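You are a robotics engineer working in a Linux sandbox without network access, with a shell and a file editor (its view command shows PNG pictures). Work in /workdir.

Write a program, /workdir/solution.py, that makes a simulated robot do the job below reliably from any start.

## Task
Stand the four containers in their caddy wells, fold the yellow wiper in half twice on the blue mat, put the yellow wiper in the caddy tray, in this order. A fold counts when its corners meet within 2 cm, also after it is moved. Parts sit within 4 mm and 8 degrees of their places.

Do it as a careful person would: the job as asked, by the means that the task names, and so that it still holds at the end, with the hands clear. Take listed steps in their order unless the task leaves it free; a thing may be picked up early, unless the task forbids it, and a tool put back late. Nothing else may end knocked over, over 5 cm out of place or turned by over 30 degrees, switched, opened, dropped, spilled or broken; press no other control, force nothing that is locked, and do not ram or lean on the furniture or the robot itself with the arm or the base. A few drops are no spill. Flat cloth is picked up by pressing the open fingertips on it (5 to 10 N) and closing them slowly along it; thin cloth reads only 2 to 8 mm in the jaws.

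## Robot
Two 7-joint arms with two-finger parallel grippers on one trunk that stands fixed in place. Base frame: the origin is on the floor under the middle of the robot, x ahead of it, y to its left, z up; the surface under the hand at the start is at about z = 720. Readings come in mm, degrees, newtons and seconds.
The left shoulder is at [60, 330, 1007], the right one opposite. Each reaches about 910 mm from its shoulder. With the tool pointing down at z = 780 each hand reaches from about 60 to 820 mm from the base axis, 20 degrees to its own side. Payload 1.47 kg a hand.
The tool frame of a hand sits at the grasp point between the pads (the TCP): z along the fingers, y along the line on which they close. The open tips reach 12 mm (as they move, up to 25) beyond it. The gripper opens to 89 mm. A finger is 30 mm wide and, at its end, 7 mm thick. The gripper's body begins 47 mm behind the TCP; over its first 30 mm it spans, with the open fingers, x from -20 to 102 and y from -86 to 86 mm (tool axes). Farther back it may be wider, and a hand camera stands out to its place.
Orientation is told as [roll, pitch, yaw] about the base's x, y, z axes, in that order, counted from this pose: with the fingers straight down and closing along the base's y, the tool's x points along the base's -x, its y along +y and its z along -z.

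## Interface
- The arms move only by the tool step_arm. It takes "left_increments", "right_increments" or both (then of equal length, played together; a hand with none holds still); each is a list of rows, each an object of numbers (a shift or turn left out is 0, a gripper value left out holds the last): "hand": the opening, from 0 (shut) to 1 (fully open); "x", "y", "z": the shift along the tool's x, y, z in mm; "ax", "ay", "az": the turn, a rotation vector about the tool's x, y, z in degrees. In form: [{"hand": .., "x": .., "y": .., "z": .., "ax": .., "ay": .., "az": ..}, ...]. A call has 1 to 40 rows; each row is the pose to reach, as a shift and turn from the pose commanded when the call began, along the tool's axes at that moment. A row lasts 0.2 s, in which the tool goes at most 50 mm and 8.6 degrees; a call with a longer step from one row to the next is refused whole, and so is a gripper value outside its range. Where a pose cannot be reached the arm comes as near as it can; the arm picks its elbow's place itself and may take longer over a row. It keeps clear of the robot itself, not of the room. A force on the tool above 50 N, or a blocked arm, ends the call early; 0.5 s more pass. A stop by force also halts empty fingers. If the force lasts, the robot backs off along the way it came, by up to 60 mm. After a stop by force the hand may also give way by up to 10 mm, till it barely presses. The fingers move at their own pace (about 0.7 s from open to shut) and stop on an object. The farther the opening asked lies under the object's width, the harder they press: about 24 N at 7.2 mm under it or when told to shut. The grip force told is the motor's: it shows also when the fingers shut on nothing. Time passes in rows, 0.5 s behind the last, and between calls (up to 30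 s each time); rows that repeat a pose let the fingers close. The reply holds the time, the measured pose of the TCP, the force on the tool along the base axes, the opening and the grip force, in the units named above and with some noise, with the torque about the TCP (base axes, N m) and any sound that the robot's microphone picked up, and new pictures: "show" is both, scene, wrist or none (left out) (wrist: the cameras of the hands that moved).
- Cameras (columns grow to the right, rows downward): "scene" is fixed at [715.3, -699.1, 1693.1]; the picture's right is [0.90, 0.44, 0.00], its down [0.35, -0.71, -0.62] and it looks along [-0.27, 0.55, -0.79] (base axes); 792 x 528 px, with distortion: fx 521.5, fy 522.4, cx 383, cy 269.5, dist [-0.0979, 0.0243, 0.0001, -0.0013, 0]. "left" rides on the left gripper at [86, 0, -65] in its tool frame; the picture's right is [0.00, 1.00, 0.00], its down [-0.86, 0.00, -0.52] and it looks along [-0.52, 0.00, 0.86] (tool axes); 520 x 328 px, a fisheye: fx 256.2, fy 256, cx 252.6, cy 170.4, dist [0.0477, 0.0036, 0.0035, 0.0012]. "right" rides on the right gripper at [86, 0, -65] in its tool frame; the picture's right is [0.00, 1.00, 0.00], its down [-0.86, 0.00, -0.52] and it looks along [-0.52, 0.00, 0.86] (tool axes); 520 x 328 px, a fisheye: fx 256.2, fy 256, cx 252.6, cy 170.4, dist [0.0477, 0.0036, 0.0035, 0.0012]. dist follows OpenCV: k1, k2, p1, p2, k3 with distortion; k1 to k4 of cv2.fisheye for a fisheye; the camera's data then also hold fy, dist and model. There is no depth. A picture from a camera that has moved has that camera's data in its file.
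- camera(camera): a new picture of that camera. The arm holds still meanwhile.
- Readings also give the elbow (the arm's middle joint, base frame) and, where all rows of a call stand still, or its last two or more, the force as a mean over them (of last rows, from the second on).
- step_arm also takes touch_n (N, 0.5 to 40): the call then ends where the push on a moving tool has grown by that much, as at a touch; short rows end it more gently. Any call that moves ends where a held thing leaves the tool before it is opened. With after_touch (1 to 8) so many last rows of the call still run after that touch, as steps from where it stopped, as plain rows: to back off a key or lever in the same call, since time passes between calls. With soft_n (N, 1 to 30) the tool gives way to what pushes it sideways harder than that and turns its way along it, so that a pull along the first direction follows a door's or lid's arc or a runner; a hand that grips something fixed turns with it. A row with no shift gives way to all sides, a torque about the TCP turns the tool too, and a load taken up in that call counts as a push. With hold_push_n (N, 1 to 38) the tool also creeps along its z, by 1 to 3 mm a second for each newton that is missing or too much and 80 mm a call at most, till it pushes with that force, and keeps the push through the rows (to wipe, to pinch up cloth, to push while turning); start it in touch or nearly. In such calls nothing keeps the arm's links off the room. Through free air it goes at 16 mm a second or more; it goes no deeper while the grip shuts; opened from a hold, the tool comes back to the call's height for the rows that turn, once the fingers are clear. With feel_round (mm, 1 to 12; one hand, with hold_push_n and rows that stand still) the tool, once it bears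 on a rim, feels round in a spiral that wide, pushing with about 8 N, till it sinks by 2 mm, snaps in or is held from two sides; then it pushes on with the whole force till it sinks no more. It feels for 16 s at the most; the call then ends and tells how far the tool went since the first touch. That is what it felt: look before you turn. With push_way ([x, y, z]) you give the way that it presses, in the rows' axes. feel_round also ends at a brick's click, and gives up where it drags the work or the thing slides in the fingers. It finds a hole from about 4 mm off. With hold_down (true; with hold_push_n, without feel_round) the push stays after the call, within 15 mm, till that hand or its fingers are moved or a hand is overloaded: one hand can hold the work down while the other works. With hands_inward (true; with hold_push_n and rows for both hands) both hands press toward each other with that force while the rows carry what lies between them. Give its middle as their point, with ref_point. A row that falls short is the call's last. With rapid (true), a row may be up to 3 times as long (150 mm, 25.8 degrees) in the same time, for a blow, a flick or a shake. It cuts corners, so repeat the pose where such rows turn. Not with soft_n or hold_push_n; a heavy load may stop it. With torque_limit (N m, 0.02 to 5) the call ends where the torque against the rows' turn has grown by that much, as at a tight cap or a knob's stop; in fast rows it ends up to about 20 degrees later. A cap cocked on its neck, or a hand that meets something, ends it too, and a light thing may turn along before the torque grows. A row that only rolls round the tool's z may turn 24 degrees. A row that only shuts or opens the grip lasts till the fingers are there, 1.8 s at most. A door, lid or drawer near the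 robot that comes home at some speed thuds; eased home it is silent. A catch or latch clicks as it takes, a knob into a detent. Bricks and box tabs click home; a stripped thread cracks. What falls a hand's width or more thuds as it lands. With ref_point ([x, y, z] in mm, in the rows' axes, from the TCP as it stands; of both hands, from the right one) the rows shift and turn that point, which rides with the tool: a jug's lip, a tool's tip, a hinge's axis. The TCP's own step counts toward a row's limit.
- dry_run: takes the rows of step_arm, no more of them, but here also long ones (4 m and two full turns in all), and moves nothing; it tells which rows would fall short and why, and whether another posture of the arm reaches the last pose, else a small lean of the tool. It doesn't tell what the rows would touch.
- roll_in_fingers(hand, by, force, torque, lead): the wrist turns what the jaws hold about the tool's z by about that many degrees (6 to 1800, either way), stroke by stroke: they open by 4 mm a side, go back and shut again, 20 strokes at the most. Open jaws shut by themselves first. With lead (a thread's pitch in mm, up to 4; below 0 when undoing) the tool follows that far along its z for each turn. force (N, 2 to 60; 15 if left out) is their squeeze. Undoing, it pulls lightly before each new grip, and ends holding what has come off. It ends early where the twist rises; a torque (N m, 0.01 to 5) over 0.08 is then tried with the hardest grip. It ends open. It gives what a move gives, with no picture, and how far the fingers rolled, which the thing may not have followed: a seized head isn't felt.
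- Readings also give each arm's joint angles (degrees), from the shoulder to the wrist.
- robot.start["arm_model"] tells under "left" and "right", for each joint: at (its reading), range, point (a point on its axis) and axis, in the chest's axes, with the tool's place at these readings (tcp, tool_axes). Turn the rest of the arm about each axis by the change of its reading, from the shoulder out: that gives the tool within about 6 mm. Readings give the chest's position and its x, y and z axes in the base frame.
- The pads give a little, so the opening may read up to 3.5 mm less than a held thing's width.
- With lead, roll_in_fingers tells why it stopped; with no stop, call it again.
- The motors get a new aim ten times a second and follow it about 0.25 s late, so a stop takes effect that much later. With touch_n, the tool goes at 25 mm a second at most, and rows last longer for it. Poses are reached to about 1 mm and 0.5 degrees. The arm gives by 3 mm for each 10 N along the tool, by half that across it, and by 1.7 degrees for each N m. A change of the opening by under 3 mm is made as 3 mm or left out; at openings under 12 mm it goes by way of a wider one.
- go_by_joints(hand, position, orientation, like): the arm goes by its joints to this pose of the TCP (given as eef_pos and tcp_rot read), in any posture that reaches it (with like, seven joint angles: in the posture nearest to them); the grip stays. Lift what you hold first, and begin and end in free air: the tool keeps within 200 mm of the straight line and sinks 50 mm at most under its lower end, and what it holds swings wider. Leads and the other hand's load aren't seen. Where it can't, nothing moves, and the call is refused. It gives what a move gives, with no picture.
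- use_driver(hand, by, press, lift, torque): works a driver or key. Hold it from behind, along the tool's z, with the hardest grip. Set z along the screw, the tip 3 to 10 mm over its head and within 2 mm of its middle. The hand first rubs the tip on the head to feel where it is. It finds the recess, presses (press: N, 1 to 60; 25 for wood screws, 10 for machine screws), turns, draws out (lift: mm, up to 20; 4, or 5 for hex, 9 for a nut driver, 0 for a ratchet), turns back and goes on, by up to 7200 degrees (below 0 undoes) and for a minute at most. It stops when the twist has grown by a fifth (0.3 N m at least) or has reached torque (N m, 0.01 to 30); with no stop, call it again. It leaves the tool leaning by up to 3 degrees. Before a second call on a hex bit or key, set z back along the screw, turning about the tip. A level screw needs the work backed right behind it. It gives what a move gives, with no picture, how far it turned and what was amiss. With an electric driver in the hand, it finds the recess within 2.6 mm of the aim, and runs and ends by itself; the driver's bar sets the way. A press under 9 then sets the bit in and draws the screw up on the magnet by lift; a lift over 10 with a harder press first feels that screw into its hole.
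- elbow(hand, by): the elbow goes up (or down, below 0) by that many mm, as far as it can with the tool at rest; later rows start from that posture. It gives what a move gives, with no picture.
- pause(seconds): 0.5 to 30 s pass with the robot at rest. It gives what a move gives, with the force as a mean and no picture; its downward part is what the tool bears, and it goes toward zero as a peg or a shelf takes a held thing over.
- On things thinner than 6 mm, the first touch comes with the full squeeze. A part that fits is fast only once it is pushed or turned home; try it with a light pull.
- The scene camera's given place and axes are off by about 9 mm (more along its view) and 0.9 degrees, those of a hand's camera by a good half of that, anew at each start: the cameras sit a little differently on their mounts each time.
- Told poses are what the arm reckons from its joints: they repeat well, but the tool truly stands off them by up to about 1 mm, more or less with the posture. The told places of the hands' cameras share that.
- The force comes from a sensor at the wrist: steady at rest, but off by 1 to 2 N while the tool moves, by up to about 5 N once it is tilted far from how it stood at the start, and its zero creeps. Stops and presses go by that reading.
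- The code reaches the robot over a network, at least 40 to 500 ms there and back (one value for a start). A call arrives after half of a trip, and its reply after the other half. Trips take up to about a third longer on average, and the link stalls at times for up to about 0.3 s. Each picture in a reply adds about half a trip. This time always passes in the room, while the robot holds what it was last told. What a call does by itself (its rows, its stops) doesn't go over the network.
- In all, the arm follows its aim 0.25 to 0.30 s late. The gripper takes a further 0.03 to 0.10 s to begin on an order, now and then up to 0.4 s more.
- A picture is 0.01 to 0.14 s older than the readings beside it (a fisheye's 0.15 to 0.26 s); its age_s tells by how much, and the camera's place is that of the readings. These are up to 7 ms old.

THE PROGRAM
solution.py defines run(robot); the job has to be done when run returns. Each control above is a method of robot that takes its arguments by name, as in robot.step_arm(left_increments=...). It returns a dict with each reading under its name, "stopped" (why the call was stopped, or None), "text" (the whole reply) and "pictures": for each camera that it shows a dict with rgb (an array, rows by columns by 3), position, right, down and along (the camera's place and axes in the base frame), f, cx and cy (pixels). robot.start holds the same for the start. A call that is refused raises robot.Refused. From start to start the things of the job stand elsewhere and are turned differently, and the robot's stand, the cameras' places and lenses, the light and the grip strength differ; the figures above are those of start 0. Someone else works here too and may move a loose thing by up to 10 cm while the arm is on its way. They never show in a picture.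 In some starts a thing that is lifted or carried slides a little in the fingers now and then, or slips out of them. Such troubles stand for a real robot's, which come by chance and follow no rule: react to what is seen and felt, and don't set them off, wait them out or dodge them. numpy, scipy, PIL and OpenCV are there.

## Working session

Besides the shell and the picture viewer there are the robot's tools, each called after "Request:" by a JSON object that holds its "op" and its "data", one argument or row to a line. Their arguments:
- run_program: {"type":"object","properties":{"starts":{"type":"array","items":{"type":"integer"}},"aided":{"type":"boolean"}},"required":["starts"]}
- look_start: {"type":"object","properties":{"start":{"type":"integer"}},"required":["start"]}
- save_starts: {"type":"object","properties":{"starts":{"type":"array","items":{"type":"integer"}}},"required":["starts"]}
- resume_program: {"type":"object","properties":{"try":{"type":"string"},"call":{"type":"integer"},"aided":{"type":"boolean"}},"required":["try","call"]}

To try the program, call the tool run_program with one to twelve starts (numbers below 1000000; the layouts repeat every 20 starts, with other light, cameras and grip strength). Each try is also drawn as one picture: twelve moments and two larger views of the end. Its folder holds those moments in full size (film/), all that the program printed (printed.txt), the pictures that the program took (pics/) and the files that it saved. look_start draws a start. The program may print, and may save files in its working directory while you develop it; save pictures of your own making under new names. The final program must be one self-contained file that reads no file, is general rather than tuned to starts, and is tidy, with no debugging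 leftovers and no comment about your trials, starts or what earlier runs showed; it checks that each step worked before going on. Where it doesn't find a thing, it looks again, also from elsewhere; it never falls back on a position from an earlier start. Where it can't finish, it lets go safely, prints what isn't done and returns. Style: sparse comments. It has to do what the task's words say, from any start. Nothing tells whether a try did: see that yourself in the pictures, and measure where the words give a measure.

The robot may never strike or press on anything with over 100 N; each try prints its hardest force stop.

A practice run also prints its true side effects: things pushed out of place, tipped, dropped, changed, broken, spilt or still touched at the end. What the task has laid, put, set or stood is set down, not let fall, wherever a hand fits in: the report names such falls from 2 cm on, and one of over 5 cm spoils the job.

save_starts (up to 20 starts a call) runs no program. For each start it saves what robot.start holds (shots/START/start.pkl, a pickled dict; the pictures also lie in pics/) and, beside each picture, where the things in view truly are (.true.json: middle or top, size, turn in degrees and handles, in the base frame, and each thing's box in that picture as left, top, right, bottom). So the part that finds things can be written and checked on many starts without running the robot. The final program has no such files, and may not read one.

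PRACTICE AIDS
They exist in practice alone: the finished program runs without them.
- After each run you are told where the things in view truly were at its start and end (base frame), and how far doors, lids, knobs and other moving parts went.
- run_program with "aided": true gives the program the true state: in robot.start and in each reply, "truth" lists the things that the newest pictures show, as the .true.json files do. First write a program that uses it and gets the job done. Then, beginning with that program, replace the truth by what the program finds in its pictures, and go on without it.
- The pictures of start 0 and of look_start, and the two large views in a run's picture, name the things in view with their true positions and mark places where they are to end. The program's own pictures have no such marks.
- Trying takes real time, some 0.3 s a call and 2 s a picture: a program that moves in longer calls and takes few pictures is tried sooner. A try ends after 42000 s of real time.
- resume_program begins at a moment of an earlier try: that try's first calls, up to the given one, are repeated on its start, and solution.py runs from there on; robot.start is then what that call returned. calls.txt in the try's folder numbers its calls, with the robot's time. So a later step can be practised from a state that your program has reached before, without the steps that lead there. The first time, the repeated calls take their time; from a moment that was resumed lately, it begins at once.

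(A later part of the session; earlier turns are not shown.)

Request:
{"op": "run_program", "data": {
  "starts": [84,85,86,87,88,89,90,91,92,93,94,102],
  "aided": true
}}

```text
start 84: the program ran to its end; ended at 239 s after 156 calls; force stops 0; side effects: none; picture: runs/148_start84/film.png
truly, at the start (base frame, mm): rinse bottle middle [343.0, 574.0, 790.0], turned -36.0 degrees; swab canister middle [376.0, 434.0, 773.0], turned 156.0 degrees; duster can middle [426.0, 246.0, 782.0], turned -12.0 degrees; lens fluid vial middle [636.0, 189.0, 764.0], turned 6.0 degrees; yellow wiper middle [407.0, 59.0, 734.0], its own corners [[439.0, 111.0, 721.0], [511.0, 81.0, 739.0], [327.0, -43.0, 721.0], [357.0, 141.0, 721.0]], 33% lying open; blue mat top [480.0, 70.0, 720.0], turned -90.0 degrees; caddy tray top [420.0, -240.0, 724.0], turned -90.0 degrees; wipe-down caddy middle [456.0, -240.0, 737.0], turned -90.0 degrees; laser line leaflet middle [791.0, 50.0, 853.0], turned 90.0 degrees
truly, at the end (base frame, mm): rinse bottle middle [560.0, -158.0, 794.0], turned -37.0 degrees; swab canister middle [559.0, -337.0, 777.0], turned 156.0 degrees; duster can middle [560.0, -277.0, 786.0], turned -12.0 degrees; lens fluid vial middle [561.0, -221.0, 768.0], turned 6.0 degrees; yellow wiper middle [407.0, 59.0, 734.0], its own corners [[439.0, 111.0, 721.0], [511.0, 81.0, 739.0], [327.0, -43.0, 721.0], [357.0, 141.0, 721.0]], 33% lying open; blue mat top [480.0, 70.0, 720.0], turned -90.0 degrees; caddy tray top [420.0, -240.0, 724.0], turned -90.0 degrees; wipe-down caddy middle [456.0, -240.0, 737.0], turned -90.0 degrees
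Not done: the wiper does not lie folded in the tray.

start 85: the program ran to its end; ended at 2129 s after 818 calls; force stops 0; side effects: wk tube on the floor; picture: runs/148_start85/film.png
truly, at the start (base frame, mm): rinse bottle middle [411.0, 227.0, 790.0], turned -65.0 degrees; swab canister middle [332.0, 317.0, 773.0], turned 1.0 degrees; duster can middle [348.0, 412.0, 782.0], turned 9.0 degrees; lens fluid vial middle [419.0, 354.0, 764.0], turned 172.0 degrees; yellow wiper middle [429.0, -39.0, 734.0], its own corners [[459.0, 0.0, 721.0], [528.0, -42.0, 733.0], [341.0, -135.0, 721.0], [395.0, 35.0, 721.0]], 30% lying open; blue mat top [480.0, -30.0, 720.0], turned -90.0 degrees; caddy tray top [420.0, -340.0, 724.0], turned -90.0 degrees; wipe-down caddy middle [456.0, -340.0, 737.0], turned -90.0 degrees; laser line leaflet middle [791.0, -50.0, 853.0], turned 90.0 degrees
truly, at the end (base frame, mm): rinse bottle middle [560.0, -262.0, 794.0], turned -174.0 degrees; duster can middle [558.0, -382.0, 786.0], turned 9.0 degrees; lens fluid vial middle [559.0, -324.0, 768.0], turned 161.0 degrees; yellow wiper middle [429.0, -39.0, 734.0], its own corners [[459.0, 0.0, 721.0], [528.0, -42.0, 732.0], [341.0, -135.0, 721.0], [395.0, 35.0, 721.0]], 30% lying open; blue mat top [480.0, -30.0, 720.0], turned -90.0 degrees; caddy tray top [419.0, -342.0, 724.0], turned -91.0 degrees; wipe-down caddy middle [455.0, -342.0, 737.0], turned -91.0 degrees
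Not done: the swab canister does not stand in its well; the wiper does not lie folded in the tray.

start 86: the program ran to its end; ended at 730 s after 389 calls; force stops 0; side effects: none; picture: runs/148_start86/film.png
truly, at the start (base frame, mm): rinse bottle middle [402.0, 107.0, 790.0], turned -30.0 degrees; swab canister middle [481.0, 242.0, 773.0], turned 169.0 degrees; duster can middle [234.0, 170.0, 782.0], turned 155.0 degrees; lens fluid vial middle [296.0, 182.0, 764.0], turned -133.0 degrees; yellow wiper middle [373.0, -86.0, 734.0], its own corners [[412.0, -49.0, 721.0], [462.0, -110.0, 733.0], [278.0, -150.0, 721.0], [330.0, -8.0, 721.0]], 30% lying open; blue mat top [430.0, -80.0, 720.0], turned -90.0 degrees; caddy tray top [370.0, -390.0, 724.0], turned -90.0 degrees; wipe-down caddy middle [406.0, -390.0, 737.0], turned -90.0 degrees; laser line leaflet middle [741.0, -100.0, 853.0], turned 90.0 degrees; slide mount middle [891.0, -380.0, 756.0], turned 180.0 degrees; beam shield middle [870.0, 205.0, 775.0], turned 180.0 degrees
truly, at the end (base frame, mm): rinse bottle middle [510.0, -310.0, 794.0], turned -60.0 degrees; swab canister middle [509.0, -487.0, 777.0], turned -129.0 degrees; duster can middle [509.0, -428.0, 786.0], turned 94.0 degrees; lens fluid vial middle [509.0, -371.0, 768.0], turned -78.0 degrees; yellow wiper middle [373.0, -86.0, 734.0], its own corners [[412.0, -49.0, 721.0], [462.0, -110.0, 733.0], [278.0, -150.0, 721.0], [330.0, -8.0, 721.0]], 30% lying open; blue mat top [430.0, -80.0, 720.0], turned -90.0 degrees; caddy tray top [369.0, -391.0, 724.0], turned -90.0 degrees; wipe-down caddy middle [405.0, -391.0, 737.0], turned -90.0 degrees
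Not done: the wiper does not lie folded in the tray.

start 87: the program ran to its end; ended at 444 s after 280 calls; force stops 0; side effects: none; picture: runs/148_start87/film.png
truly, at the start (base frame, mm): rinse bottle middle [607.0, 231.0, 790.0], turned -11.0 degrees; swab canister middle [372.0, 426.0, 773.0], turned -63.0 degrees; duster can middle [385.0, 156.0, 782.0], turned -163.0 degrees; lens fluid vial middle [570.0, 149.0, 764.0], turned 13.0 degrees; yellow wiper middle [453.0, -56.0, 735.0], its own corners [[494.0, -26.0, 721.0], [547.0, -91.0, 743.0], [344.0, -120.0, 721.0], [435.0, 29.0, 721.0]], 31% lying open; blue mat top [480.0, -30.0, 720.0], turned -90.0 degrees; caddy tray top [420.0, -340.0, 724.0], turned -90.0 degrees; wipe-down caddy middle [456.0, -340.0, 737.0], turned -90.0 degrees; laser line leaflet middle [791.0, -50.0, 853.0], turned 90.0 degrees
truly, at the end (base frame, mm): rinse bottle middle [560.0, -257.0, 794.0], turned -11.0 degrees; swab canister middle [560.0, -437.0, 777.0], turned -64.0 degrees; duster can middle [560.0, -377.0, 786.0], turned -31.0 degrees; lens fluid vial middle [560.0, -321.0, 768.0], turned 60.0 degrees; yellow wiper middle [453.0, -56.0, 735.0], its own corners [[494.0, -26.0, 721.0], [547.0, -91.0, 743.0], [344.0, -120.0, 721.0], [435.0, 29.0, 721.0]], 31% lying open; blue mat top [480.0, -30.0, 720.0], turned -90.0 degrees; caddy tray top [420.0, -340.0, 724.0], turned -90.0 degrees; wipe-down caddy middle [456.0, -340.0, 737.0], turned -90.0 degrees
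Not done: the wiper does not lie folded in the tray.

start 88: the program ran to its end; ended at 558 s after 315 calls; force stops 0; side effects: none; picture: runs/148_start88/film.png
truly, at the start (base frame, mm): rinse bottle middle [385.0, 395.0, 790.0], turned 132.0 degrees; swab canister middle [558.0, 196.0, 773.0], turned -23.0 degrees; duster can middle [613.0, 354.0, 782.0], turned -7.0 degrees; lens fluid vial middle [450.0, 501.0, 764.0], turned -173.0 degrees; yellow wiper middle [450.0, 49.0, 735.0], its own corners [[500.0, 98.0, 721.0], [548.0, 21.0, 739.0], [340.0, -13.0, 721.0], [441.0, 128.0, 721.0]], 30% lying open; blue mat top [430.0, 20.0, 720.0], turned -90.0 degrees; caddy tray top [370.0, -290.0, 724.0], turned -90.0 degrees; wipe-down caddy middle [406.0, -290.0, 737.0], turned -90.0 degrees; laser line leaflet middle [741.0, 0.0, 853.0], turned 90.0 degrees
truly, at the end (base frame, mm): rinse bottle middle [510.0, -209.0, 794.0], turned 134.0 degrees; swab canister middle [510.0, -387.0, 777.0], turned -41.0 degrees; duster can middle [510.0, -328.0, 786.0], turned -160.0 degrees; lens fluid vial middle [510.0, -270.0, 768.0], turned 8.0 degrees; yellow wiper middle [450.0, 49.0, 735.0], its own corners [[500.0, 98.0, 721.0], [548.0, 21.0, 739.0], [340.0, -13.0, 721.0], [441.0, 128.0, 721.0]], 30% lying open; blue mat top [430.0, 20.0, 720.0], turned -90.0 degrees; caddy tray top [370.0, -290.0, 724.0], turned -90.0 degrees; wipe-down caddy middle [406.0, -290.0, 737.0], turned -90.0 degrees
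Not done: the wiper does not lie folded in the tray.

start 89: the program ran to its end; ended at 810 s after 400 calls; force stops 0; side effects: none; picture: runs/148_start89/film.png
truly, at the start (base frame, mm): rinse bottle middle [328.0, 243.0, 790.0], turned 29.0 degrees; swab canister middle [602.0, 323.0, 773.0], turned 162.0 degrees; duster can middle [406.0, 232.0, 782.0], turned -95.0 degrees; lens fluid vial middle [314.0, 409.0, 764.0], turned 160.0 degrees; yellow wiper middle [424.0, 18.0, 734.0], its own corners [[455.0, 95.0, 721.0], [523.0, 17.0, 737.0], [347.0, -81.0, 721.0], [370.0, 85.0, 721.0]], 31% lying open; blue mat top [480.0, 20.0, 720.0], turned -90.0 degrees; caddy tray top [420.0, -290.0, 724.0], turned -90.0 degrees; wipe-down caddy middle [456.0, -290.0, 737.0], turned -90.0 degrees; laser line leaflet middle [791.0, 0.0, 853.0], turned 90.0 degrees
truly, at the end (base frame, mm): rinse bottle middle [558.0, -208.0, 794.0], turned 90.0 degrees; swab canister middle [565.0, -385.0, 777.0], turned 165.0 degrees; duster can middle [562.0, -327.0, 786.0], turned -43.0 degrees; lens fluid vial middle [581.0, -493.0, 732.0], turned 34.0 degrees; yellow wiper middle [428.0, 17.0, 731.0], its own corners [[461.0, 96.0, 721.0], [533.0, 21.0, 731.0], [356.0, -80.0, 721.0], [353.0, 77.0, 721.0]], 31% lying open; blue mat top [480.0, 20.0, 720.0], turned -90.0 degrees; caddy tray top [421.0, -296.0, 724.0], turned -88.0 degrees; wipe-down caddy middle [457.0, -294.0, 737.0], turned -88.0 degrees
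Not done: the lens fluid vial does not stand in its well; the wiper does not lie folded in the tray.

start 90: the program ran to its end; ended at 489 s after 248 calls; force stops 0; side effects: none; picture: runs/148_start90/film.png
truly, at the start (base frame, mm): rinse bottle middle [489.0, 323.0, 790.0], turned 167.0 degrees; swab canister middle [549.0, 109.0, 773.0], turned 19.0 degrees; duster can middle [368.0, 360.0, 782.0], turned -30.0 degrees; lens fluid vial middle [503.0, 161.0, 764.0], turned -130.0 degrees; yellow wiper middle [430.0, -32.0, 737.0], its own corners [[449.0, 29.0, 721.0], [531.0, -13.0, 735.0], [369.0, -139.0, 721.0], [372.0, 30.0, 721.0]], 30% lying open; blue mat top [480.0, -30.0, 720.0], turned -90.0 degrees; caddy tray top [420.0, -340.0, 724.0], turned -90.0 degrees; wipe-down caddy middle [456.0, -340.0, 737.0], turned -90.0 degrees; laser line leaflet middle [791.0, -50.0, 853.0], turned 90.0 degrees
truly, at the end (base frame, mm): rinse bottle middle [561.0, -260.0, 794.0], turned 166.0 degrees; swab canister middle [559.0, -436.0, 777.0], turned -119.0 degrees; duster can middle [559.0, -377.0, 786.0], turned -31.0 degrees; lens fluid vial middle [559.0, -321.0, 768.0], turned -87.0 degrees; yellow wiper middle [430.0, -33.0, 736.0], its own corners [[449.0, 29.0, 721.0], [530.0, -14.0, 735.0], [382.0, -160.0, 722.0], [372.0, 30.0, 721.0]], 30% lying open; blue mat top [480.0, -30.0, 720.0], turned -90.0 degrees; caddy tray top [420.0, -340.0, 724.0], turned -90.0 degrees; wipe-down caddy middle [456.0, -341.0, 737.0], turned -90.0 degrees
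Not done: the wiper does not lie folded in the tray.

start 91: the program ran to its end; ended at 524 s after 277 calls; force stops 0; side effects: none; picture: runs/148_start91/film.png
truly, at the start (base frame, mm): rinse bottle middle [325.0, 71.0, 790.0], turned 104.0 degrees; swab canister middle [535.0, 246.0, 773.0], turned 48.0 degrees; duster can middle [408.0, 229.0, 782.0], turned 72.0 degrees; lens fluid vial middle [556.0, 65.0, 764.0], turned -154.0 degrees; yellow wiper middle [420.0, -60.0, 735.0], its own corners [[440.0, -10.0, 721.0], [520.0, -27.0, 735.0], [356.0, -165.0, 721.0], [357.0, 6.0, 721.0]], 31% lying open; blue mat top [430.0, -80.0, 720.0], turned -90.0 degrees; caddy tray top [370.0, -390.0, 724.0], turned -90.0 degrees; wipe-down caddy middle [406.0, -390.0, 737.0], turned -90.0 degrees; laser line leaflet middle [741.0, -100.0, 853.0], turned 90.0 degrees; slide mount middle [891.0, -380.0, 756.0], turned 180.0 degrees
truly, at the end (base frame, mm): rinse bottle middle [511.0, -309.0, 794.0], turned 103.0 degrees; swab canister middle [509.0, -486.0, 777.0], turned 48.0 degrees; duster can middle [510.0, -427.0, 786.0], turned 83.0 degrees; lens fluid vial middle [510.0, -370.0, 768.0], turned -6.0 degrees; yellow wiper middle [420.0, -61.0, 733.0], its own corners [[442.0, -12.0, 721.0], [521.0, -21.0, 733.0], [351.0, -171.0, 721.0], [355.0, 7.0, 721.0]], 31% lying open; blue mat top [430.0, -80.0, 720.0], turned -90.0 degrees; caddy tray top [370.0, -390.0, 724.0], turned -90.0 degrees; wipe-down caddy middle [406.0, -390.0, 737.0], turned -90.0 degrees
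Not done: the wiper does not lie folded in the tray.

start 92: the program ran to its end; ended at 963 s after 472 calls; force stops 3, the hardest at 77 N; side effects: none; picture: runs/148_start92/film.png
truly, at the start (base frame, mm): rinse bottle middle [627.0, 77.0, 790.0], turned -165.0 degrees; swab canister middle [665.0, 244.0, 773.0], turned -160.0 degrees; duster can middle [514.0, 211.0, 782.0], turned -150.0 degrees; lens fluid vial middle [526.0, 380.0, 764.0], turned -162.0 degrees; yellow wiper middle [501.0, -25.0, 735.0], its own corners [[545.0, 47.0, 721.0], [588.0, -50.0, 729.0], [402.0, -99.0, 722.0], [487.0, 52.0, 722.0]], 29% lying open; blue mat top [580.0, -80.0, 720.0], turned -90.0 degrees; caddy tray top [520.0, -390.0, 724.0], turned -90.0 degrees; wipe-down caddy middle [556.0, -390.0, 737.0], turned -90.0 degrees
truly, at the end (base frame, mm): rinse bottle middle [661.0, -309.0, 794.0], turned -170.0 degrees; swab canister middle [660.0, -487.0, 777.0], turned -6.0 degrees; duster can middle [661.0, -426.0, 786.0], turned -98.0 degrees; lens fluid vial middle [660.0, -369.0, 768.0], turned 9.0 degrees; yellow wiper middle [501.0, -25.0, 735.0], its own corners [[545.0, 47.0, 721.0], [588.0, -50.0, 729.0], [402.0, -99.0, 722.0], [487.0, 52.0, 722.0]], 29% lying open; blue mat top [580.0, -80.0, 720.0], turned -90.0 degrees; caddy tray top [520.0, -390.0, 724.0], turned -90.0 degrees; wipe-down caddy middle [556.0, -390.0, 737.0], turned -90.0 degrees
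Not done: the wiper does not lie folded in the tray.

start 93: the program ran to its end; ended at 758 s after 390 calls; force stops 0; side effects: none; picture: runs/148_start93/film.png
truly, at the start (base frame, mm): rinse bottle middle [541.0, 324.0, 790.0], turned 76.0 degrees; swab canister middle [665.0, 438.0, 773.0], turned 163.0 degrees; duster can middle [573.0, 107.0, 782.0], turned 47.0 degrees; lens fluid vial middle [525.0, 190.0, 764.0], turned 122.0 degrees; yellow wiper middle [642.0, -35.0, 736.0], its own corners [[656.0, 39.0, 721.0], [734.0, -16.0, 743.0], [582.0, -142.0, 721.0], [589.0, 25.0, 721.0]], 29% lying open; blue mat top [630.0, -30.0, 720.0], turned -90.0 degrees; caddy tray top [570.0, -340.0, 724.0], turned -90.0 degrees; wipe-down caddy middle [606.0, -340.0, 737.0], turned -90.0 degrees
truly, at the end (base frame, mm): rinse bottle middle [710.0, -257.0, 794.0], turned 76.0 degrees; swab canister middle [855.0, -385.0, 736.0], turned 137.0 degrees; duster can middle [709.0, -376.0, 786.0], turned 46.0 degrees; lens fluid vial middle [710.0, -319.0, 768.0], turned 141.0 degrees; yellow wiper middle [643.0, -37.0, 736.0], its own corners [[656.0, 39.0, 721.0], [734.0, -15.0, 742.0], [599.0, -168.0, 721.0], [587.0, 25.0, 721.0]], 30% lying open; blue mat top [630.0, -30.0, 720.0], turned -90.0 degrees; caddy tray top [570.0, -340.0, 724.0], turned -90.0 degrees; wipe-down caddy middle [606.0, -340.0, 737.0], turned -90.0 degrees
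Not done: the swab canister does not stand in its well; the wiper does not lie folded in the tray.

start 94: the program ran to its end; ended at 678 s after 346 calls; force stops 0; side effects: none; picture: runs/148_start94/film.png
truly, at the start (base frame, mm): rinse bottle middle [330.0, 550.0, 790.0], turned 102.0 degrees; swab canister middle [303.0, 318.0, 773.0], turned -148.0 degrees; duster can middle [529.0, 470.0, 782.0], turned -180.0 degrees; lens fluid vial middle [405.0, 590.0, 764.0], turned -7.0 degrees; yellow wiper middle [399.0, 60.0, 734.0], its own corners [[440.0, 83.0, 721.0], [490.0, 24.0, 740.0], [284.0, 4.0, 721.0], [403.0, 140.0, 721.0]], 29% lying open; blue mat top [430.0, 70.0, 720.0], turned -90.0 degrees; caddy tray top [370.0, -240.0, 724.0], turned -90.0 degrees; laser line leaflet middle [741.0, 50.0, 853.0], turned 90.0 degrees; wipe-down caddy middle [406.0, -240.0, 737.0], turned -90.0 degrees
truly, at the end (base frame, mm): rinse bottle middle [509.0, -158.0, 794.0], turned 100.0 degrees; swab canister middle [511.0, -337.0, 777.0], turned 61.0 degrees; duster can middle [510.0, -276.0, 786.0], turned -101.0 degrees; lens fluid vial middle [510.0, -219.0, 768.0], turned 173.0 degrees; yellow wiper middle [399.0, 62.0, 733.0], its own corners [[441.0, 84.0, 721.0], [501.0, 35.0, 722.0], [289.0, 7.0, 721.0], [400.0, 141.0, 721.0]], 30% lying open; blue mat top [430.0, 70.0, 720.0], turned -90.0 degrees; caddy tray top [370.0, -240.0, 724.0], turned -90.0 degrees; wipe-down caddy middle [406.0, -240.0, 737.0], turned -90.0 degrees
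Not done: the wiper does not lie folded in the tray.

start 102: the program ran to its end; ended at 1196 s after 621 calls; force stops 0; side effects: none; picture: runs/148_start102/film.png
truly, at the start (base frame, mm): rinse bottle middle [534.0, 233.0, 790.0], turned 167.0 degrees; swab canister middle [510.0, 351.0, 773.0], turned 172.0 degrees; duster can middle [476.0, 4.0, 782.0], turned 101.0 degrees; lens fluid vial middle [697.0, 252.0, 764.0], turned -51.0 degrees; yellow wiper middle [505.0, -146.0, 736.0], its own corners [[585.0, -83.0, 721.0], [602.0, -179.0, 734.0], [393.0, -183.0, 721.0], [498.0, -63.0, 721.0]], 31% lying open; blue mat top [530.0, -130.0, 720.0], turned -90.0 degrees; caddy tray top [470.0, -440.0, 724.0], turned -90.0 degrees; wipe-down caddy middle [506.0, -440.0, 737.0], turned -90.0 degrees; laser line leaflet middle [841.0, -150.0, 853.0], turned 90.0 degrees
truly, at the end (base frame, mm): rinse bottle middle [608.0, -336.0, 824.0], turned 44.0 degrees; swab canister middle [609.0, -537.0, 777.0], turned 117.0 degrees; duster can middle [610.0, -477.0, 786.0], turned 0.0 degrees; lens fluid vial middle [609.0, -422.0, 768.0], turned -2.0 degrees; yellow wiper middle [504.0, -149.0, 733.0], its own corners [[592.0, -89.0, 721.0], [601.0, -184.0, 725.0], [388.0, -183.0, 722.0], [507.0, -72.0, 721.0]], 31% lying open; blue mat top [530.0, -130.0, 720.0], turned -90.0 degrees; caddy tray top [470.0, -441.0, 724.0], turned -90.0 degrees; wipe-down caddy middle [506.0, -441.0, 737.0], turned -90.0 degrees
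Not done: the rinse bottle does not stand in its well; the wiper does not lie folded in the tray.
```

```bash
cd /workdir; for s in 85 89 93 102 92; do echo "=== $s"; grep -v "likeness\|seated?\|clear?\|  sag\|  over\|  near\|  see \|  route\|  caddy\|  grip" runs/148_start$s/log.txt | sed 's/np.float64//g' | cut -c1-190 | head -48; done
```

```text
=== 85
survey {'left': [1.06, 1.0, 0.95], 'right': [1.02, 1.0, 0.94]} {'left': array([-0.5, -3.7,  5.8, -0.1, -0.6, -0. ]), 'right': array([ 3.9, -1.3, -6.4, -0.1,  0.5,  0.2])} 480.50 [ 420.6 -339
STAND rinse bottle 23.60
TROUBLE test drop at [467.  45.] [ 378.7  550.  1019.7  180.1    0.1    0.1] [485.9 -14.8 884.3 270.1   0.   -0.2] 54.40
  lying? rinse bottle [350.5  52. ] 179.00 0.99 ('v11', [-0.5, 0.0])
STAND swab canister 72.00
  set True 0.00 [0.6 0.2 0.7]
TROUBLE test drop at [ 512. -285.] [ 380.9  550.  1020.4  179.8    0.2    0. ] [ 531.3 -345.4  874.3  270.1    0.    -0.4] 130.30
  lying? swab canister [ 350.5 -286. ] 253.00 1.00 ('v21', [-0.5, 1.0])
STAND swab canister 143.90
  lying? swab canister [ 350.5 -288. ] 253.00 1.00 ('v22', [-0.5, -1.0])
  lying? swab canister [473.5 152. ] 134.00 0.99 ('v23', [0.5, 0.0])
TROUBLE test drop at [ 560. -435.] [ 380.   550.  1020.   180.     0.3   -0.1] [ 559.7 -435.1  873.9  270.    -0.2   -0.1] 246.80
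TROUBLE the swab canister was not found [446.7 518.5 961.7 250.2  19.1   0.1] [ 381.4 -480.3 1020.4  180.2    0.1   -0.1] 347.20
  lying? lens fluid vial [375.5 385.3] 130.00 0.00 ('v43', [-43.5, 31.3])
TROUBLE the swab canister was not found [ 379.2  550.2 1020.5  180.     0.2    0.1] [ 447.1 -281.6  960.8  249.9   19.     0. ] 467.90
TROUBLE the swab canister was not found [ 379.4  548.3 1019.5  180.     0.3    0.1] [ 461.1 -299.4  960.1  180.1   19.4    0.1] 585.00
TROUBLE the swab canister was not found [ 378.9  549.9 1020.3  180.    -0.3    0.2] [ 461.1 -300.9  960.9  180.    19.2    0. ] 693.10
  lying? lens fluid vial [378.3 383.3] 134.00 0.00 ('v90', [-40.7, 29.3])
TROUBLE the swab canister was not found [ 380.   550.1 1020.2  180.     0.     0. ] [ 447.3 -320.   960.2  109.8   19.2    0.1] 813.90
TROUBLE the swab canister was not found [ 379.7  549.6 1019.9  180.    -0.2    0.1] [ 448.  -318.2  960.4  109.9   19.1   -0.1] 920.60
TROUBLE the swab canister was not found [ 379.2  549.9 1019.9  180.4    0.2    0. ] [ 446.6 -281.9  961.1  250.1   19.     0. ] 1025.00
  lying? lens fluid vial [374.1 387. ] 130.00 0.00 ('v137', [-44.9, 33.0])
TROUBLE the swab canister was not found [ 379.7  549.6 1018.5  180.1    0.1    0.1] [ 447.3 -282.4  960.9  249.9   18.9    0. ] 1146.20
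TROUBLE the swab canister was not found [ 378.2  550.  1020.3  180.     0.     0. ] [ 460.7 -301.   960.   180.    19.4    0. ] 1258.20
TROUBLE the swab canister was not found [ 380.9  549.2 1018.1  180.2    0.3    0.2] [ 460.2 -300.1  960.7  180.1   18.8    0.1] 1366.40
  lying? lens fluid vial [376.5 386.3] 132.00 0.00 ('v184', [-42.5, 32.3])
TROUBLE the swab canister was not found [ 377.1  550.  1019.8  180.2   -0.1    0.1] [ 447.9 -319.4  960.8  110.    19.1    0.1] 1485.60
TROUBLE the swab canister was not found [ 379.8  549.8 1020.   179.8    0.2    0. ] [ 447.4 -318.7  960.5  110.    18.9    0.2] 1595.50
TROUBLE the swab canister was not found [ 381.5  549.1 1019.5  179.8    0.2    0.1] [ 447.2 -282.2  961.4  250.1   18.9   -0.1] 1705.00
  lying? lens fluid vial [376.2 386.3] 132.00 0.00 ('v231', [-42.8, 32.3])
TROUBLE the swab canister was not found [ 378.   549.8 1018.9  180.3    0.2    0.3] [ 446.9 -281.9  961.   249.8   19.1   -0.1] 1829.70
  lying? duster can [278.2 380. ] 23.00 0.00 ('v248', [-69.8, -32.0])
  lying? rinse bottle [350.5  52. ] 179.00 0.99 ('v250', [-0.5, 0.0])
STAND lens fluid vial 1858.20
  set True 0.60 [ 1.1 -0.6  0.9]
  down True [ 0.1  1.3  0.5  0.1 -0.1  0.2] [ 0.  -0.6 -0.5]
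STAND duster can 1935.10
  set True -0.70 [ 1.3 -0.6  0. ]
  down True [ 0.3 -0.2  0.2  0.1  0.1 -0.2] [ 0.  -0.6 -0.3]
STAND rinse bottle 2012.00
  lying? rinse bottle [352.5  52. ] 179.00 0.96 ('v276', [1.5, 0.0])
  lying? rinse bottle [468.5 149. ] 135.00 0.95 ('v277', [0.5, -1.0])
  down True [ 0.3 -0.   0.8  0.4  0.  -0.4] [ 0.1 -0.6 -2.5]
CLOTH 3 2124.40 480.50 [ 419.3 -340.3   -1.1]
RESULT False 2128.60
=== 89
survey {'left': [1.04, 1.0, 0.98], 'right': [1.02, 1.0, 1.0]} {'left': array([-0.2, -3.2, -4. , -0.2,  0.1, -0.2]), 'right': array([ 3.1, -4.2, -5.8, -0.3,  0.6, -0. ])} 479.28 [ 419.8 -289.
STAND duster can 19.60
TROUBLE test drop at [ 544. -270.] [ 380.8  550.  1019.8  179.8   -0.2    0. ] [ 559.9 -325.9  880.3  270.1    0.1   -0.1] 46.00
  lying? duster can [ 438.3 -207. ] 182.00 1.00 ('v11', [0.3, 1.0])
STAND duster can 57.30
  lying? duster can [ 437.3 -208. ] 182.00 1.00 ('v12', [-0.7, 0.0])
  lying? duster can [ 470.9 -512.3] 90.00 0.99 ('v13', [-1.1, -1.3])
  down True [-0.2  0.5 -0.1  0.1 -0.1 -0.1] [ 0.2  0.5 -0.2]
STAND rinse bottle 147.50
TROUBLE test drop at [458. -11.] [ 380.8  550.  1019.9  179.8   -0.2    0. ] [484.6 -61.7 883.8 270.7  -0.2  -0.2] 167.30
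  lying? rinse bottle [443.7  42. ] 245.00 0.00 ('v27', [8.7, 18.0])
STAND rinse bottle 182.70
  down True [ 0.4 -0.4 27.2 -0.1 -0.2 -0.1] [0.3 0.3 0. ]
  feel [-3.2  0.2 -1.5  0.2 -0.5 -0.8] 290.0, -90.0]
the right tool went since the first touch: [-3.7, 0.7, -28.7]
chest position: [0.0, 0.1, 1007.0]
chest axes: [[1.0, 0.0, 0.0], [0.0, 1.0, 0.0], [0.0, 0.0, 1.0]]
stopped in row 2 (right hand): it sank and bears again, or is held from two sides; the commanded pose is now the measured one
STAND swab canister 226.60
  set True 0.30 [ 0.  -0.2 -0.6]
  down True [ 0.3  0.  30.6 -0.3  0.1  0.1] [-0.1  0.3 -0.1]
  feel [ 0.5  0.2 30.4 -0.4 -0.2  0.1] 18.2, -1.7, 45.2, -95.8]
right_elbow: [191.9, -351.1, 1273.0]
right joints allow a turn about the tool's z of: [310.0, -120.0]
the right tool went since the first touch: [0.2, 0.1, -0.2]
chest position: [-0.1, 0.2, 1007.0]
chest axes: [[1.0, 0.0, 0.0001], [0.0, 1.0, -0.0001], [-0.0001, 0.0001, 1.0]]
  feel [ 0.8  9.1  0.5 -0.2  1.3 -0.4] 310.0, -120.0]
the right tool went since the first touch: [0.2, 8.4, -29.8]
chest position: [0.0, 0.1, 1007.0]
chest axes: [[1.0, 0.0, 0.0], [0.0, 1.0, 0.0], [0.0, 0.0, 1.0]]
stopped in row 2 (right hand): it sank and bears again, or is held from two sides; the commanded pose is now the measured one
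STAND lens fluid vial 330.50
  set True -0.20 [-0.4  0.2 -0.8]
  down True [ 0.7  0.5 29.9  0.1  0.2  0. ] [-0.7  0.5 -0.8]
  lying? lens fluid vial [ 424.1 -384. ] 155.00 0.99 ('v66', [4.1, -4.0])
STAND lens fluid vial 432.00
  lying? lens fluid vial [ 419.1 -380. ] 155.00 1.00 ('v67', [-0.9, -0.0])
TROUBLE the lens fluid vial is not in the fingers [ 381.5  550.8 1021.3  179.7   -0.2   -0.3] [ 419.5 -379.4  766.9  155.4    0.     0. ] 449.90
  lying? lens fluid vial [ 420.3 -381. ] 155.00 1.00 ('v69', [0.3, -1.0])
STAND lens fluid vial 463.40
  lying? lens fluid vial [ 421.3 -381. ] 154.00 1.00 ('v70', [1.3, -1.0])
  SHORT stopped in row 1 (right hand): the held thing left the tool; the commanded pose is now the measured one [[382, 551, 1021, 180, 0, 0], [422, -381, 766, 154, 0, 0]] t 481.30
  SHORT stopped in row 2 (right hand): the held thing left the tool; the commanded pose is now the measured one [[382, 551, 1021, 180, 0, 0], [421, -380, 805, 154, 0, 0]] t 482.30
TROUBLE a move ended early (stopped in row 2 (right hand): the held thing left the tool; the comma [ 381.5  550.9 1021.3  179.8   -0.2   -0.3] [ 421.4 -380.5  804.9  154.2    0.2   -0.1] 482
  lying? lens fluid vial [ 420.9 -378.7] 154.00 1.00 ('v72', [-0.1, -0.7])
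STAND lens fluid vial 494.40
  lying? lens fluid vial [ 419.9 -377.7] 154.00 1.00 ('v73', [-1.1, 0.3])
=== 93
survey {'left': [1.03, 1.0, 1.02], 'right': [1.0, 1.0, 0.99]} {'left': array([-2.4, -6.4,  8.8, -0.2,  0.8,  0. ]), 'right': array([-1.8, -1.6, -7.4, -0.2,  0.3,  0.1])} 629.52 [ 570.1 -339.
STAND duster can 21.80
  down True [ 0.1  0.3  0.4  0.  -0.1  0.1] [ 0.2 -0.1 -0.1]
STAND lens fluid vial 55.50
  set True -0.20 [-0.3  0.3  0. ]
TROUBLE test drop at [ 689. -266.] [ 381.4  549.2 1020.1  180.1   -0.1    0.1] [ 709.5 -319.9  868.8  269.7   -0.1    0.2] 101.40
  lying? lens fluid vial [ 728.5 -161. ] 47.00 0.98 ('v24', [-0.5, -1.0])
STAND lens fluid vial 113.20
  lying? lens fluid vial [ 728.4 -160. ] 48.00 0.99 ('v25', [-0.6, 0.0])
  lying? lens fluid vial [562.1 151.6] 225.00 0.99 ('v26', [1.1, 2.6])
TROUBLE test drop at [ 653. -182.] [ 380.3  549.3 1021.2  179.9   -0.1    0. ] [ 675.5 -237.   869.5  258.8    0.1    0.1] 201.60
  lying? lens fluid vial [ 736.2 -121.4] 305.00 0.97 ('v31', [-1.8, 1.6])
STAND rinse bottle 214.50
  set True -0.20 [-0.1  0.1 -0.8]
  down True [ 0.5  0.4  0.7 -0.2 -0.1 -0.1] [-0.5 -0.5 -0.3]
STAND swab canister 275.50
  set True 0.20 [ 0.1 -0.1  0. ]
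TROUBLE test drop at [ 692. -376.] [ 381.6  549.4 1021.7  180.     0.    -0.2] [ 709.3 -435.3  982.8  269.9    0.1    0.1] 325.10
  lying? swab canister [ 854.4 -385. ] 46.00 1.00 ('v54', [-0.6, 0.0])
STAND lens fluid vial 353.50
  lying? lens fluid vial [ 736.1 -121.4] 305.00 1.00 ('v55', [-1.9, 1.6])
  lying? lens fluid vial [558.2 151.8] 90.00 0.96 ('v56', [-0.8, -1.2])
  set True 0.00 [-0.1  0.   0.4]
  down True [ 0.  -0.1 -0.3  0.1  0.2  0. ] [ 0.  -0.3 -0.3]
STAND swab canister 484.00
TROUBLE the swab canister lies out of reach [ 380.5  549.3 1019.   180.1   -0.3    0.2] [ 709.2 -319.8  900.2   90.     0.2    0.1] 484.00
  lying? swab canister [ 853.8 -384.9] 46.00 1.00 ('v69', [-1.2, 0.1])
STAND swab canister 493.90
TROUBLE the swab canister lies out of reach [ 379.7  550.2 1019.5  180.1   -0.3    0.2] [ 800.3 -384.7  960.2  180.1   19.     0. ] 493.90
  lying? swab canister [ 853.8 -384.9] 47.00 1.00 ('v71', [-1.2, 0.1])
STAND swab canister 508.00
TROUBLE the swab canister lies out of reach [ 379.8  550.1 1019.5  180.1   -0.3    0.2] [ 799.2 -383.9  960.6  180.    19.    -0.1] 508.00
  lying? swab canister [ 853.5 -384. ] 46.00 1.00 ('v73', [-1.5, 1.0])
STAND swab canister 522.30
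TROUBLE the swab canister lies out of reach [ 379.7  550.1 1019.5  180.1   -0.3    0.2] [ 799.2 -384.7  960.3  179.7   19.1   -0.2] 522.30
  lying? swab canister [ 854.9 -384.5] 46.00 1.00 ('v75', [-0.1, 0.5])
STAND swab canister 536.50
TROUBLE the swab canister lies out of reach [ 379.8  550.1 1019.5  180.1   -0.3    0.2] [ 799.7 -383.9  961.7  180.1   18.9    0.2] 536.50
  lying? swab canister [ 853.9 -384.8] 46.00 1.00 ('v79', [-1.1, 0.2])
STAND swab canister 567.90
TROUBLE the swab canister lies out of reach [ 381.8  550.1 1019.3  179.7   -0.2    0.1] [ 798.7 -337.   960.7  180.    19.     0.1] 567.90
  lying? swab canister [ 854.4 -385. ] 46.00 1.00 ('v83', [-0.6, 0.0])
STAND swab canister 601.00
TROUBLE the swab canister lies out of reach [ 379.1  548.6 1020.8  180.1    0.1   -0.1] [ 799.2 -335.8  960.4  179.9   18.9   -0.1] 601.00
  lying? swab canister [ 853.8 -384.9] 46.00 1.00 ('v85', [-1.2, 0.1])
STAND swab canister 615.50
TROUBLE the swab canister lies out of reach [ 378.3  549.4 1020.2  180.     0.1   -0.1] [ 799.4 -384.6  959.7  179.8   19.     0.2] 615.50
  lying? swab canister [ 853.8 -384.9] 46.00 1.00 ('v87', [-1.2, 0.1])
=== 102
survey {'left': [1.0, 1.0, 1.02], 'right': [1.05, 1.0, 0.99]} {'left': array([-1. , -0.3,  3.9, -0.1, -0.1, -0.2]), 'right': array([  0.3,   2.6, -16.4,   0. ,   0.2,   0.2])} 529.16 [ 470.2
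STAND duster can 21.30
TROUBLE test drop at [ 568. -325.] [ 380.7  550.6 1018.9  180.1   -0.2    0.2] [ 584.9 -384.8  879.9  269.9   -0.2    0.1] 43.60
  lying? duster can [ 414.8 -271.6] 259.00 1.00 ('v13', [1.8, 3.4])
STAND duster can 54.30
  lying? duster can [ 414.3 -271.4] 260.00 1.00 ('v14', [1.3, 3.6])
  lying? duster can [516.1  52. ] 135.00 1.00 ('v15', [0.1, -2.0])
TROUBLE the duster can slipped [ 381.4  549.3 1019.   179.8    0.3    0.1] [502.   67.7 879.9 209.9   0.    0. ] 141.60
  lying? duster can [451.4  51.8] 19.00 0.00 ('v21', [-49.6, -14.2])
STAND rinse bottle 160.80
  set True 0.50 [ 0.1  0.2 -1.9]
TROUBLE test drop at [ 591. -176.] [ 381.7  549.1 1019.3  180.1    0.     0.1] [ 596.6 -236.2  883.9  269.8    0.     0.2] 209.40
  lying? rinse bottle [668.2 -82. ] 26.00 0.98 ('v31', [0.2, 1.0])
STAND lens fluid vial 221.10
  set True -0.40 [0.1 0.2 0.1]
  down True [ 0.1 -0.1 -0.4 -0.2 -0.1  0.1] [0.2 0.4 0.7]
STAND swab canister 281.50
  set True 0.30 [-0.1  0.4  0.3]
TROUBLE test drop at [ 592. -443.] [ 380.8  549.1 1020.2  180.     0.     0.1] [ 603.8 -505.3  981.7  270.    -0.2    0.1] 329.60
  lying? swab canister [ 454.6 -376.6] 220.00 0.99 ('v52', [-0.4, -0.6])
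STAND swab canister 340.60
  lying? swab canister [ 454.1 -377.5] 220.00 1.00 ('v53', [-0.9, -1.5])
  lying? swab canister [500.5 208.3] 135.00 1.00 ('v54', [-0.5, -1.7])
  SHORT stopped in row 5 (left hand): the held thing left the tool; the commanded pose is now the measured one [[485, 224, 814, 135, 45, 0], [380, -480, 1020, 180, 0, 0]] t 396.20
TROUBLE a move ended early (stopped in row 5 (left hand): the held thing left the tool; the comman [485.2 223.8 813.6 134.9  45.    0.2] [ 380.3 -479.8 1020.1  179.9    0.    -0.1] 396.20
  lying? swab canister [502.2 205. ] 134.00 1.00 ('v56', [0.2, -1.0])
STAND rinse bottle 407.30
  lying? rinse bottle [665.6 -81.3] 26.00 0.96 ('v57', [-2.4, 1.7])
  SHORT right hand : row 12 (row 12: the arm would meet the other arm; short by 25.0 mm and 1.0 degrees) [[686, -50, 893, 26, -3, -9], [609, -152, 916, 206, 2, -2]] t 422.00
TROUBLE a move ended early (out of reach) [685.6 -49.8 892.7  25.6  -3.   -8.7] [ 608.8 -151.5  915.8  206.1    2.4   -1.7] 422.00
  SHORT left hand : row 1 (row 1: the arm would meet the other arm; short by 9.0 mm and 0.0 degrees) [[686, -51, 911, 24, -4, -9], [611, -149, 922, 208, 5, -4]] t 426.00
  SHORT stopped in row 1 (left hand): the arm was blocked (hand on the other arm); the commanded pose is now the measured one [[686, -51, 911, 24, -4, -9], [611, -149, 922, 208, 5, -4]] t 42
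  lying? rinse bottle [667.5 -83. ] 25.00 0.97 ('v59', [-0.5, 0.0])
STAND duster can 442.40
  down True [0.3 0.4 0.7 0.  0.3 0.1] [0.2 0.1 0.6]
STAND swab canister 476.80
  lying? swab canister [501.2 205. ] 134.00 1.00 ('v66', [-0.8, -1.0])
  SHORT stopped in row 5 (left hand): the held thing left the tool; the commanded pose is now the measured one [[486, 220, 814, 134, 45, 0], [380, -479, 1020, 180, 0, 0]] t 495.90
TROUBLE a move ended early (stopped in row 5 (left hand): the held thing left the tool; the comman [485.6 220.1 814.5 134.3  44.8   0.1] [ 380.2 -479.1 1019.6  179.6    0.2    0.2] 495.90
  lying? swab canister [508.2 200. ] 132.00 1.00 ('v68', [0.2, -2.0])
  lying? rinse bottle [668.5 -82. ] 26.00 0.99 ('v70', [0.5, 1.0])
STAND swab canister 522.40
  lying? swab canister [506.2 201. ] 132.00 1.00 ('v71', [-1.8, -1.0])
  lying? swab canister [516.5 167.8] 90.00 1.00 ('v72', [-1.5, -0.2])
  SHORT stopped in row 5 (left hand): the held thing left the tool; the commanded pose is now the measured one [[517, 189, 822, 90, 45, 0], [382, -480, 1020, 180, 0, 0]] t 574.50
TROUBLE a move ended early (stopped in row 5 (left hand): the held thing left the tool; the comman [517.  189.4 821.7  90.3  44.9   0.1] [ 381.6 -480.1 1020.3  179.9   -0.2   -0.1] 574.50
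  lying? swab canister [559.2 153. ] 87.00 1.00 ('v74', [-0.8, -2.0])
STAND rinse bottle 589.10
=== 92
survey {'left': [1.02, 1.0, 1.02], 'right': [1.02, 1.0, 0.99]} {'left': array([-0.5,  0. ,  2.5, -0.1, -0.4, -0.1]), 'right': array([ -1.7,   3.8, -12.3,  -0.3,   0.6,  -0.3])} 580.56 [ 521.
STAND rinse bottle 25.50
  set True 0.90 [-0.2 -0.2 -1.6]
  down True [ 0.5 -0.1  7.3  0.3 -0.3  0.2] [-0.2  0.5 -2.3]
STAND duster can 91.50
  set True 18.60 [-0.7 -0.2  0. ]
TROUBLE test drop at [ 576. -301.] [ 379.1  548.  1021.3  180.2    0.    -0.3] [ 601.1 -354.8  879.7  270.3    0.    -0.1] 143.50
  lying? duster can [ 582.6 -170. ] 85.00 1.00 ('v29', [1.6, -1.0])
STAND duster can 156.30
  lying? duster can [ 582.6 -169. ] 85.00 1.00 ('v30', [1.6, 0.0])
  SHORT stopped in row 5 (right hand): the held thing left the tool; the commanded pose is now the measured one [[378, 549, 1022, 180, 0, 0], [530, 171, 777, 135, 0, 0]] t 183.80
TROUBLE a move ended early (stopped in row 5 (right hand): the held thing left the tool; the comma [ 378.5  548.8 1021.8  180.2    0.    -0.3] [530.2 171.2 776.6 134.9   0.   -0.3] 183.80
  lying? duster can [529.5 169. ] 135.00 1.00 ('v34', [0.5, -1.0])
STAND swab canister 209.90
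  set True 0.40 [ 0.  -0.3  0.8]
TROUBLE test drop at [ 631. -402.] [ 381.6  550.1 1018.4  179.9    0.2    0.4] [ 651.3 -457.   873.6  270.     0.    -0.4] 260.80
  lying? swab canister [ 475.9 -442.2] 284.00 1.00 ('v44', [0.9, 0.8])
STAND swab canister 272.80
  lying? swab canister [ 477.2 -444. ] 285.00 1.00 ('v45', [2.2, -1.0])
  lying? swab canister [ 574.6 -168. ] 225.00 1.00 ('v46', [2.6, 3.0])
  lying? swab canister [ 569.6 -170. ] 225.00 1.00 ('v47', [1.6, 2.0])
  SHORT stopped in row 5 (right hand): the held thing left the tool; the commanded pose is now the measured one [[382, 550, 1018, 180, 0, 0], [553, -186, 814, 225, 45, 0]] t 342.00
TROUBLE a move ended early (stopped in row 5 (right hand): the held thing left the tool; the comma [ 381.6  550.2 1018.4  179.9    0.1    0.4] [ 553.4 -185.7  813.8  224.8   44.9    0. ] 342
  lying? swab canister [ 571.9 -159.7] 220.00 1.00 ('v49', [3.9, 2.3])
STAND lens fluid vial 357.00
  set True 0.10 [-0.3 -0.6  1. ]
TROUBLE test drop at [ 553. -211.] [ 379.9  549.9 1019.9  180.2   -0.2   -0.1] [ 577.2 -270.   868.7  196.2    0.3   -0.3] 417.10
  lying? lens fluid vial [ 473.6 -197. ] 311.00 0.98 ('v59', [-0.4, 3.0])
STAND lens fluid vial 427.60
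  lying? lens fluid vial [ 472.6 -197. ] 310.00 0.99 ('v60', [-1.4, 3.0])
  SHORT left hand : row 18 (row 18: the arm would meet the other arm; short by 42.0 mm and 3.0 degrees) [[453, -96, 915, 135, 2, 1], [462, -193, 896, 131, -2, -1]] t 444.60
TROUBLE a move ended early (out of reach) [453.1 -95.7 915.1 135.1   1.7   0.9] [ 462.  -192.8  896.1  130.8   -1.8   -0.8] 444.60
  lying? lens fluid vial [ 473.6 -197. ] 310.00 0.98 ('v62', [-0.4, 3.0])
STAND lens fluid vial 461.10
  lying? lens fluid vial [ 473.6 -197. ] 310.00 0.99 ('v63', [-0.4, 3.0])
  SHORT left hand : row 18 (row 18: the arm would meet the other arm; short by 42.0 mm and 3.0 degrees) [[457, -95, 914, 135, 2, 1], [463, -193, 896, 129, -2, -1]] t 476.80
TROUBLE a move ended early (out of reach) [457.  -95.3 913.7 135.1   1.6   1.2] [ 462.9 -193.   896.3  129.3   -1.6   -1.1] 476.80
  lying? lens fluid vial [ 473.6 -197. ] 311.00 0.98 ('v65', [-0.4, 3.0])
  lying? swab canister [ 634.4 -178.3] 295.00 1.00 ('v67', [0.4, 3.7])
  lying? duster can [529.5 169. ] 135.00 1.00 ('v69', [0.5, -1.0])
STAND lens fluid vial 524.80
  lying? lens fluid vial [ 473.6 -197. ] 311.00 0.99 ('v70', [-0.4, 3.0])
  SHORT left hand : row 18 (row 18: the arm would meet the other arm; short by 5.0 mm and 0.0 degrees) [[470, -112, 908, 136, 0, 1], [472, -202, 900, 312, 0, 1]] t 546.20
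TROUBLE a move ended early (out of reach) [ 470.5 -111.6  908.2  136.4    0.     0.8] [ 471.6 -201.7  899.9  312.1    0.4    1.3] 546.20
  SHORT left hand : row 1 (row 1: the arm would meet the other arm; short by 5.0 mm and 0.0 degrees) [[471, -111, 921, 136, 0, 0], [472, -200, 903, 312, 1, 2]] t 549.30
  lying? lens fluid vial [ 473.6 -197. ] 311.00 0.98 ('v72', [-0.4, 3.0])
STAND swab canister 561.40
  lying? swab canister [ 634.8 -179.4] 295.00 1.00 ('v73', [0.8, 2.6])
```

```bash
cd /workdir; for s in 86 87 88 90 91 94; do echo "=== $s"; grep "TROUBLE\|SHORT\|CRASH" runs/148_start$s/log.txt | sed 's/np.float64//g' | cut -c1-110 | head -20; done
```

```text
=== 86
TROUBLE test drop at [ 494. -403.] [ 378.6  549.7 1020.4  180.3   -0.1    0. ] [ 509.8 -425.7  879.7  270.    
TROUBLE test drop at [ 512. -288.] [ 378.6  549.7 1020.4  180.3   -0.1    0. ] [ 515.  -244.4  884.4  210.1   
  SHORT stopped in row 5 (right hand): the held thing left the tool; the commanded pose is now the measured on
TROUBLE a move ended early (stopped in row 5 (right hand): the held thing left the tool; the comma [ 378.5  54
TROUBLE test drop at [ 523. -345.] [ 381.1  549.7 1019.3  180.1    0.1    0.1] [ 545.4 -293.3  869.1  210.1   
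TROUBLE the lens fluid vial is not where it was seen [ 380.2  549.  1019.8  180.1    0.     0. ] [ 522.7 -344.
TROUBLE the duster can is not where it was seen [ 380.   549.3 1019.7  180.1    0.     0. ] [ 487.9 -299.6  90
  SHORT stopped in row 5 (right hand): the held thing left the tool; the commanded pose is now the measured on
TROUBLE a move ended early (stopped in row 5 (right hand): the held thing left the tool; the comma [ 381.8  55
=== 87
TROUBLE test drop at [ 560. -320.] [ 381.   550.8 1019.5  179.7    0.2    0. ] [ 560.4 -319.9  869.3  270.    
TROUBLE test drop at [ 451. -200.] [ 381.   550.5 1019.5  179.7    0.2    0. ] [ 462.6 -259.3  879.5  270.1   
TROUBLE test drop at [ 560. -375.] [ 379.3  549.8 1020.8  180.     0.3    0.1] [ 507.7 -323.7  881.6  238.    
=== 88
TROUBLE test drop at [485. -88.] [ 382.5  549.8 1018.8  180.     0.1    0.2] [ 491.1 -148.   873.6  270.2    0
TROUBLE test drop at [ 491. -118.] [ 380.7  550.6 1019.9  179.9   -0.2    0. ] [ 496.3 -177.1  987.9  269.8   
TROUBLE test drop at [ 424. -161.] [ 381.2  549.4 1019.2  180.    -0.3   -0.2] [ 426.6 -222.   879.9  236.7   
=== 90
TROUBLE test drop at [ 559. -406.] [ 379.9  550.3 1019.5  179.9   -0.4    0.2] [ 559.  -436.1  874.6  269.7   
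TROUBLE test drop at [ 576. -217.] [ 379.7  550.5 1019.5  179.9   -0.4    0.2] [ 571.8 -279.6  874.3  239.8   
TROUBLE test drop at [ 510. -169.] [ 379.9  550.4 1019.5  179.9   -0.4    0.2] [ 529.3 -229.6  869.3  269.6   
=== 91
TROUBLE test drop at [ 520. -277.] [ 379.4  550.3 1020.6  180.2    0.     0.1] [ 513.3 -339.1  869.   269.9   
  SHORT left hand : row 18 (row 18: the arm would meet the other arm; short by 40.0 mm and 3.0 degrees) [[406,
TROUBLE a move ended early (out of reach) [ 406.2 -100.7  907.1  230.8    0.     0.8] [ 416.7 -186.7  902.3  2
TROUBLE test drop at [ 423. -148.] [ 380.9  548.9 1020.9  180.1   -0.1    0.2] [ 425.8 -211.2  881.5  270.2   
TROUBLE test drop at [ 430. -196.] [ 380.   549.6 1021.4  179.9    0.    -0.1] [ 430.2 -256.5  879.4  232.8   
=== 94
TROUBLE test drop at [415. -38.] [ 380.1  550.4 1019.5  180.    -0.1    0.3] [433.6 -97.2 874.1 270.    0.    
TROUBLE test drop at [477. -24.] [ 382.6  549.2 1019.7  179.8    0.    -0.1] [485.  -87.3 879.6 270.2   0.1   
TROUBLE test drop at [478. -24.] [ 380.5  549.1 1018.6  180.1    0.2    0.1] [486.5 -86.5 880.2 247.6   0.4  -
```

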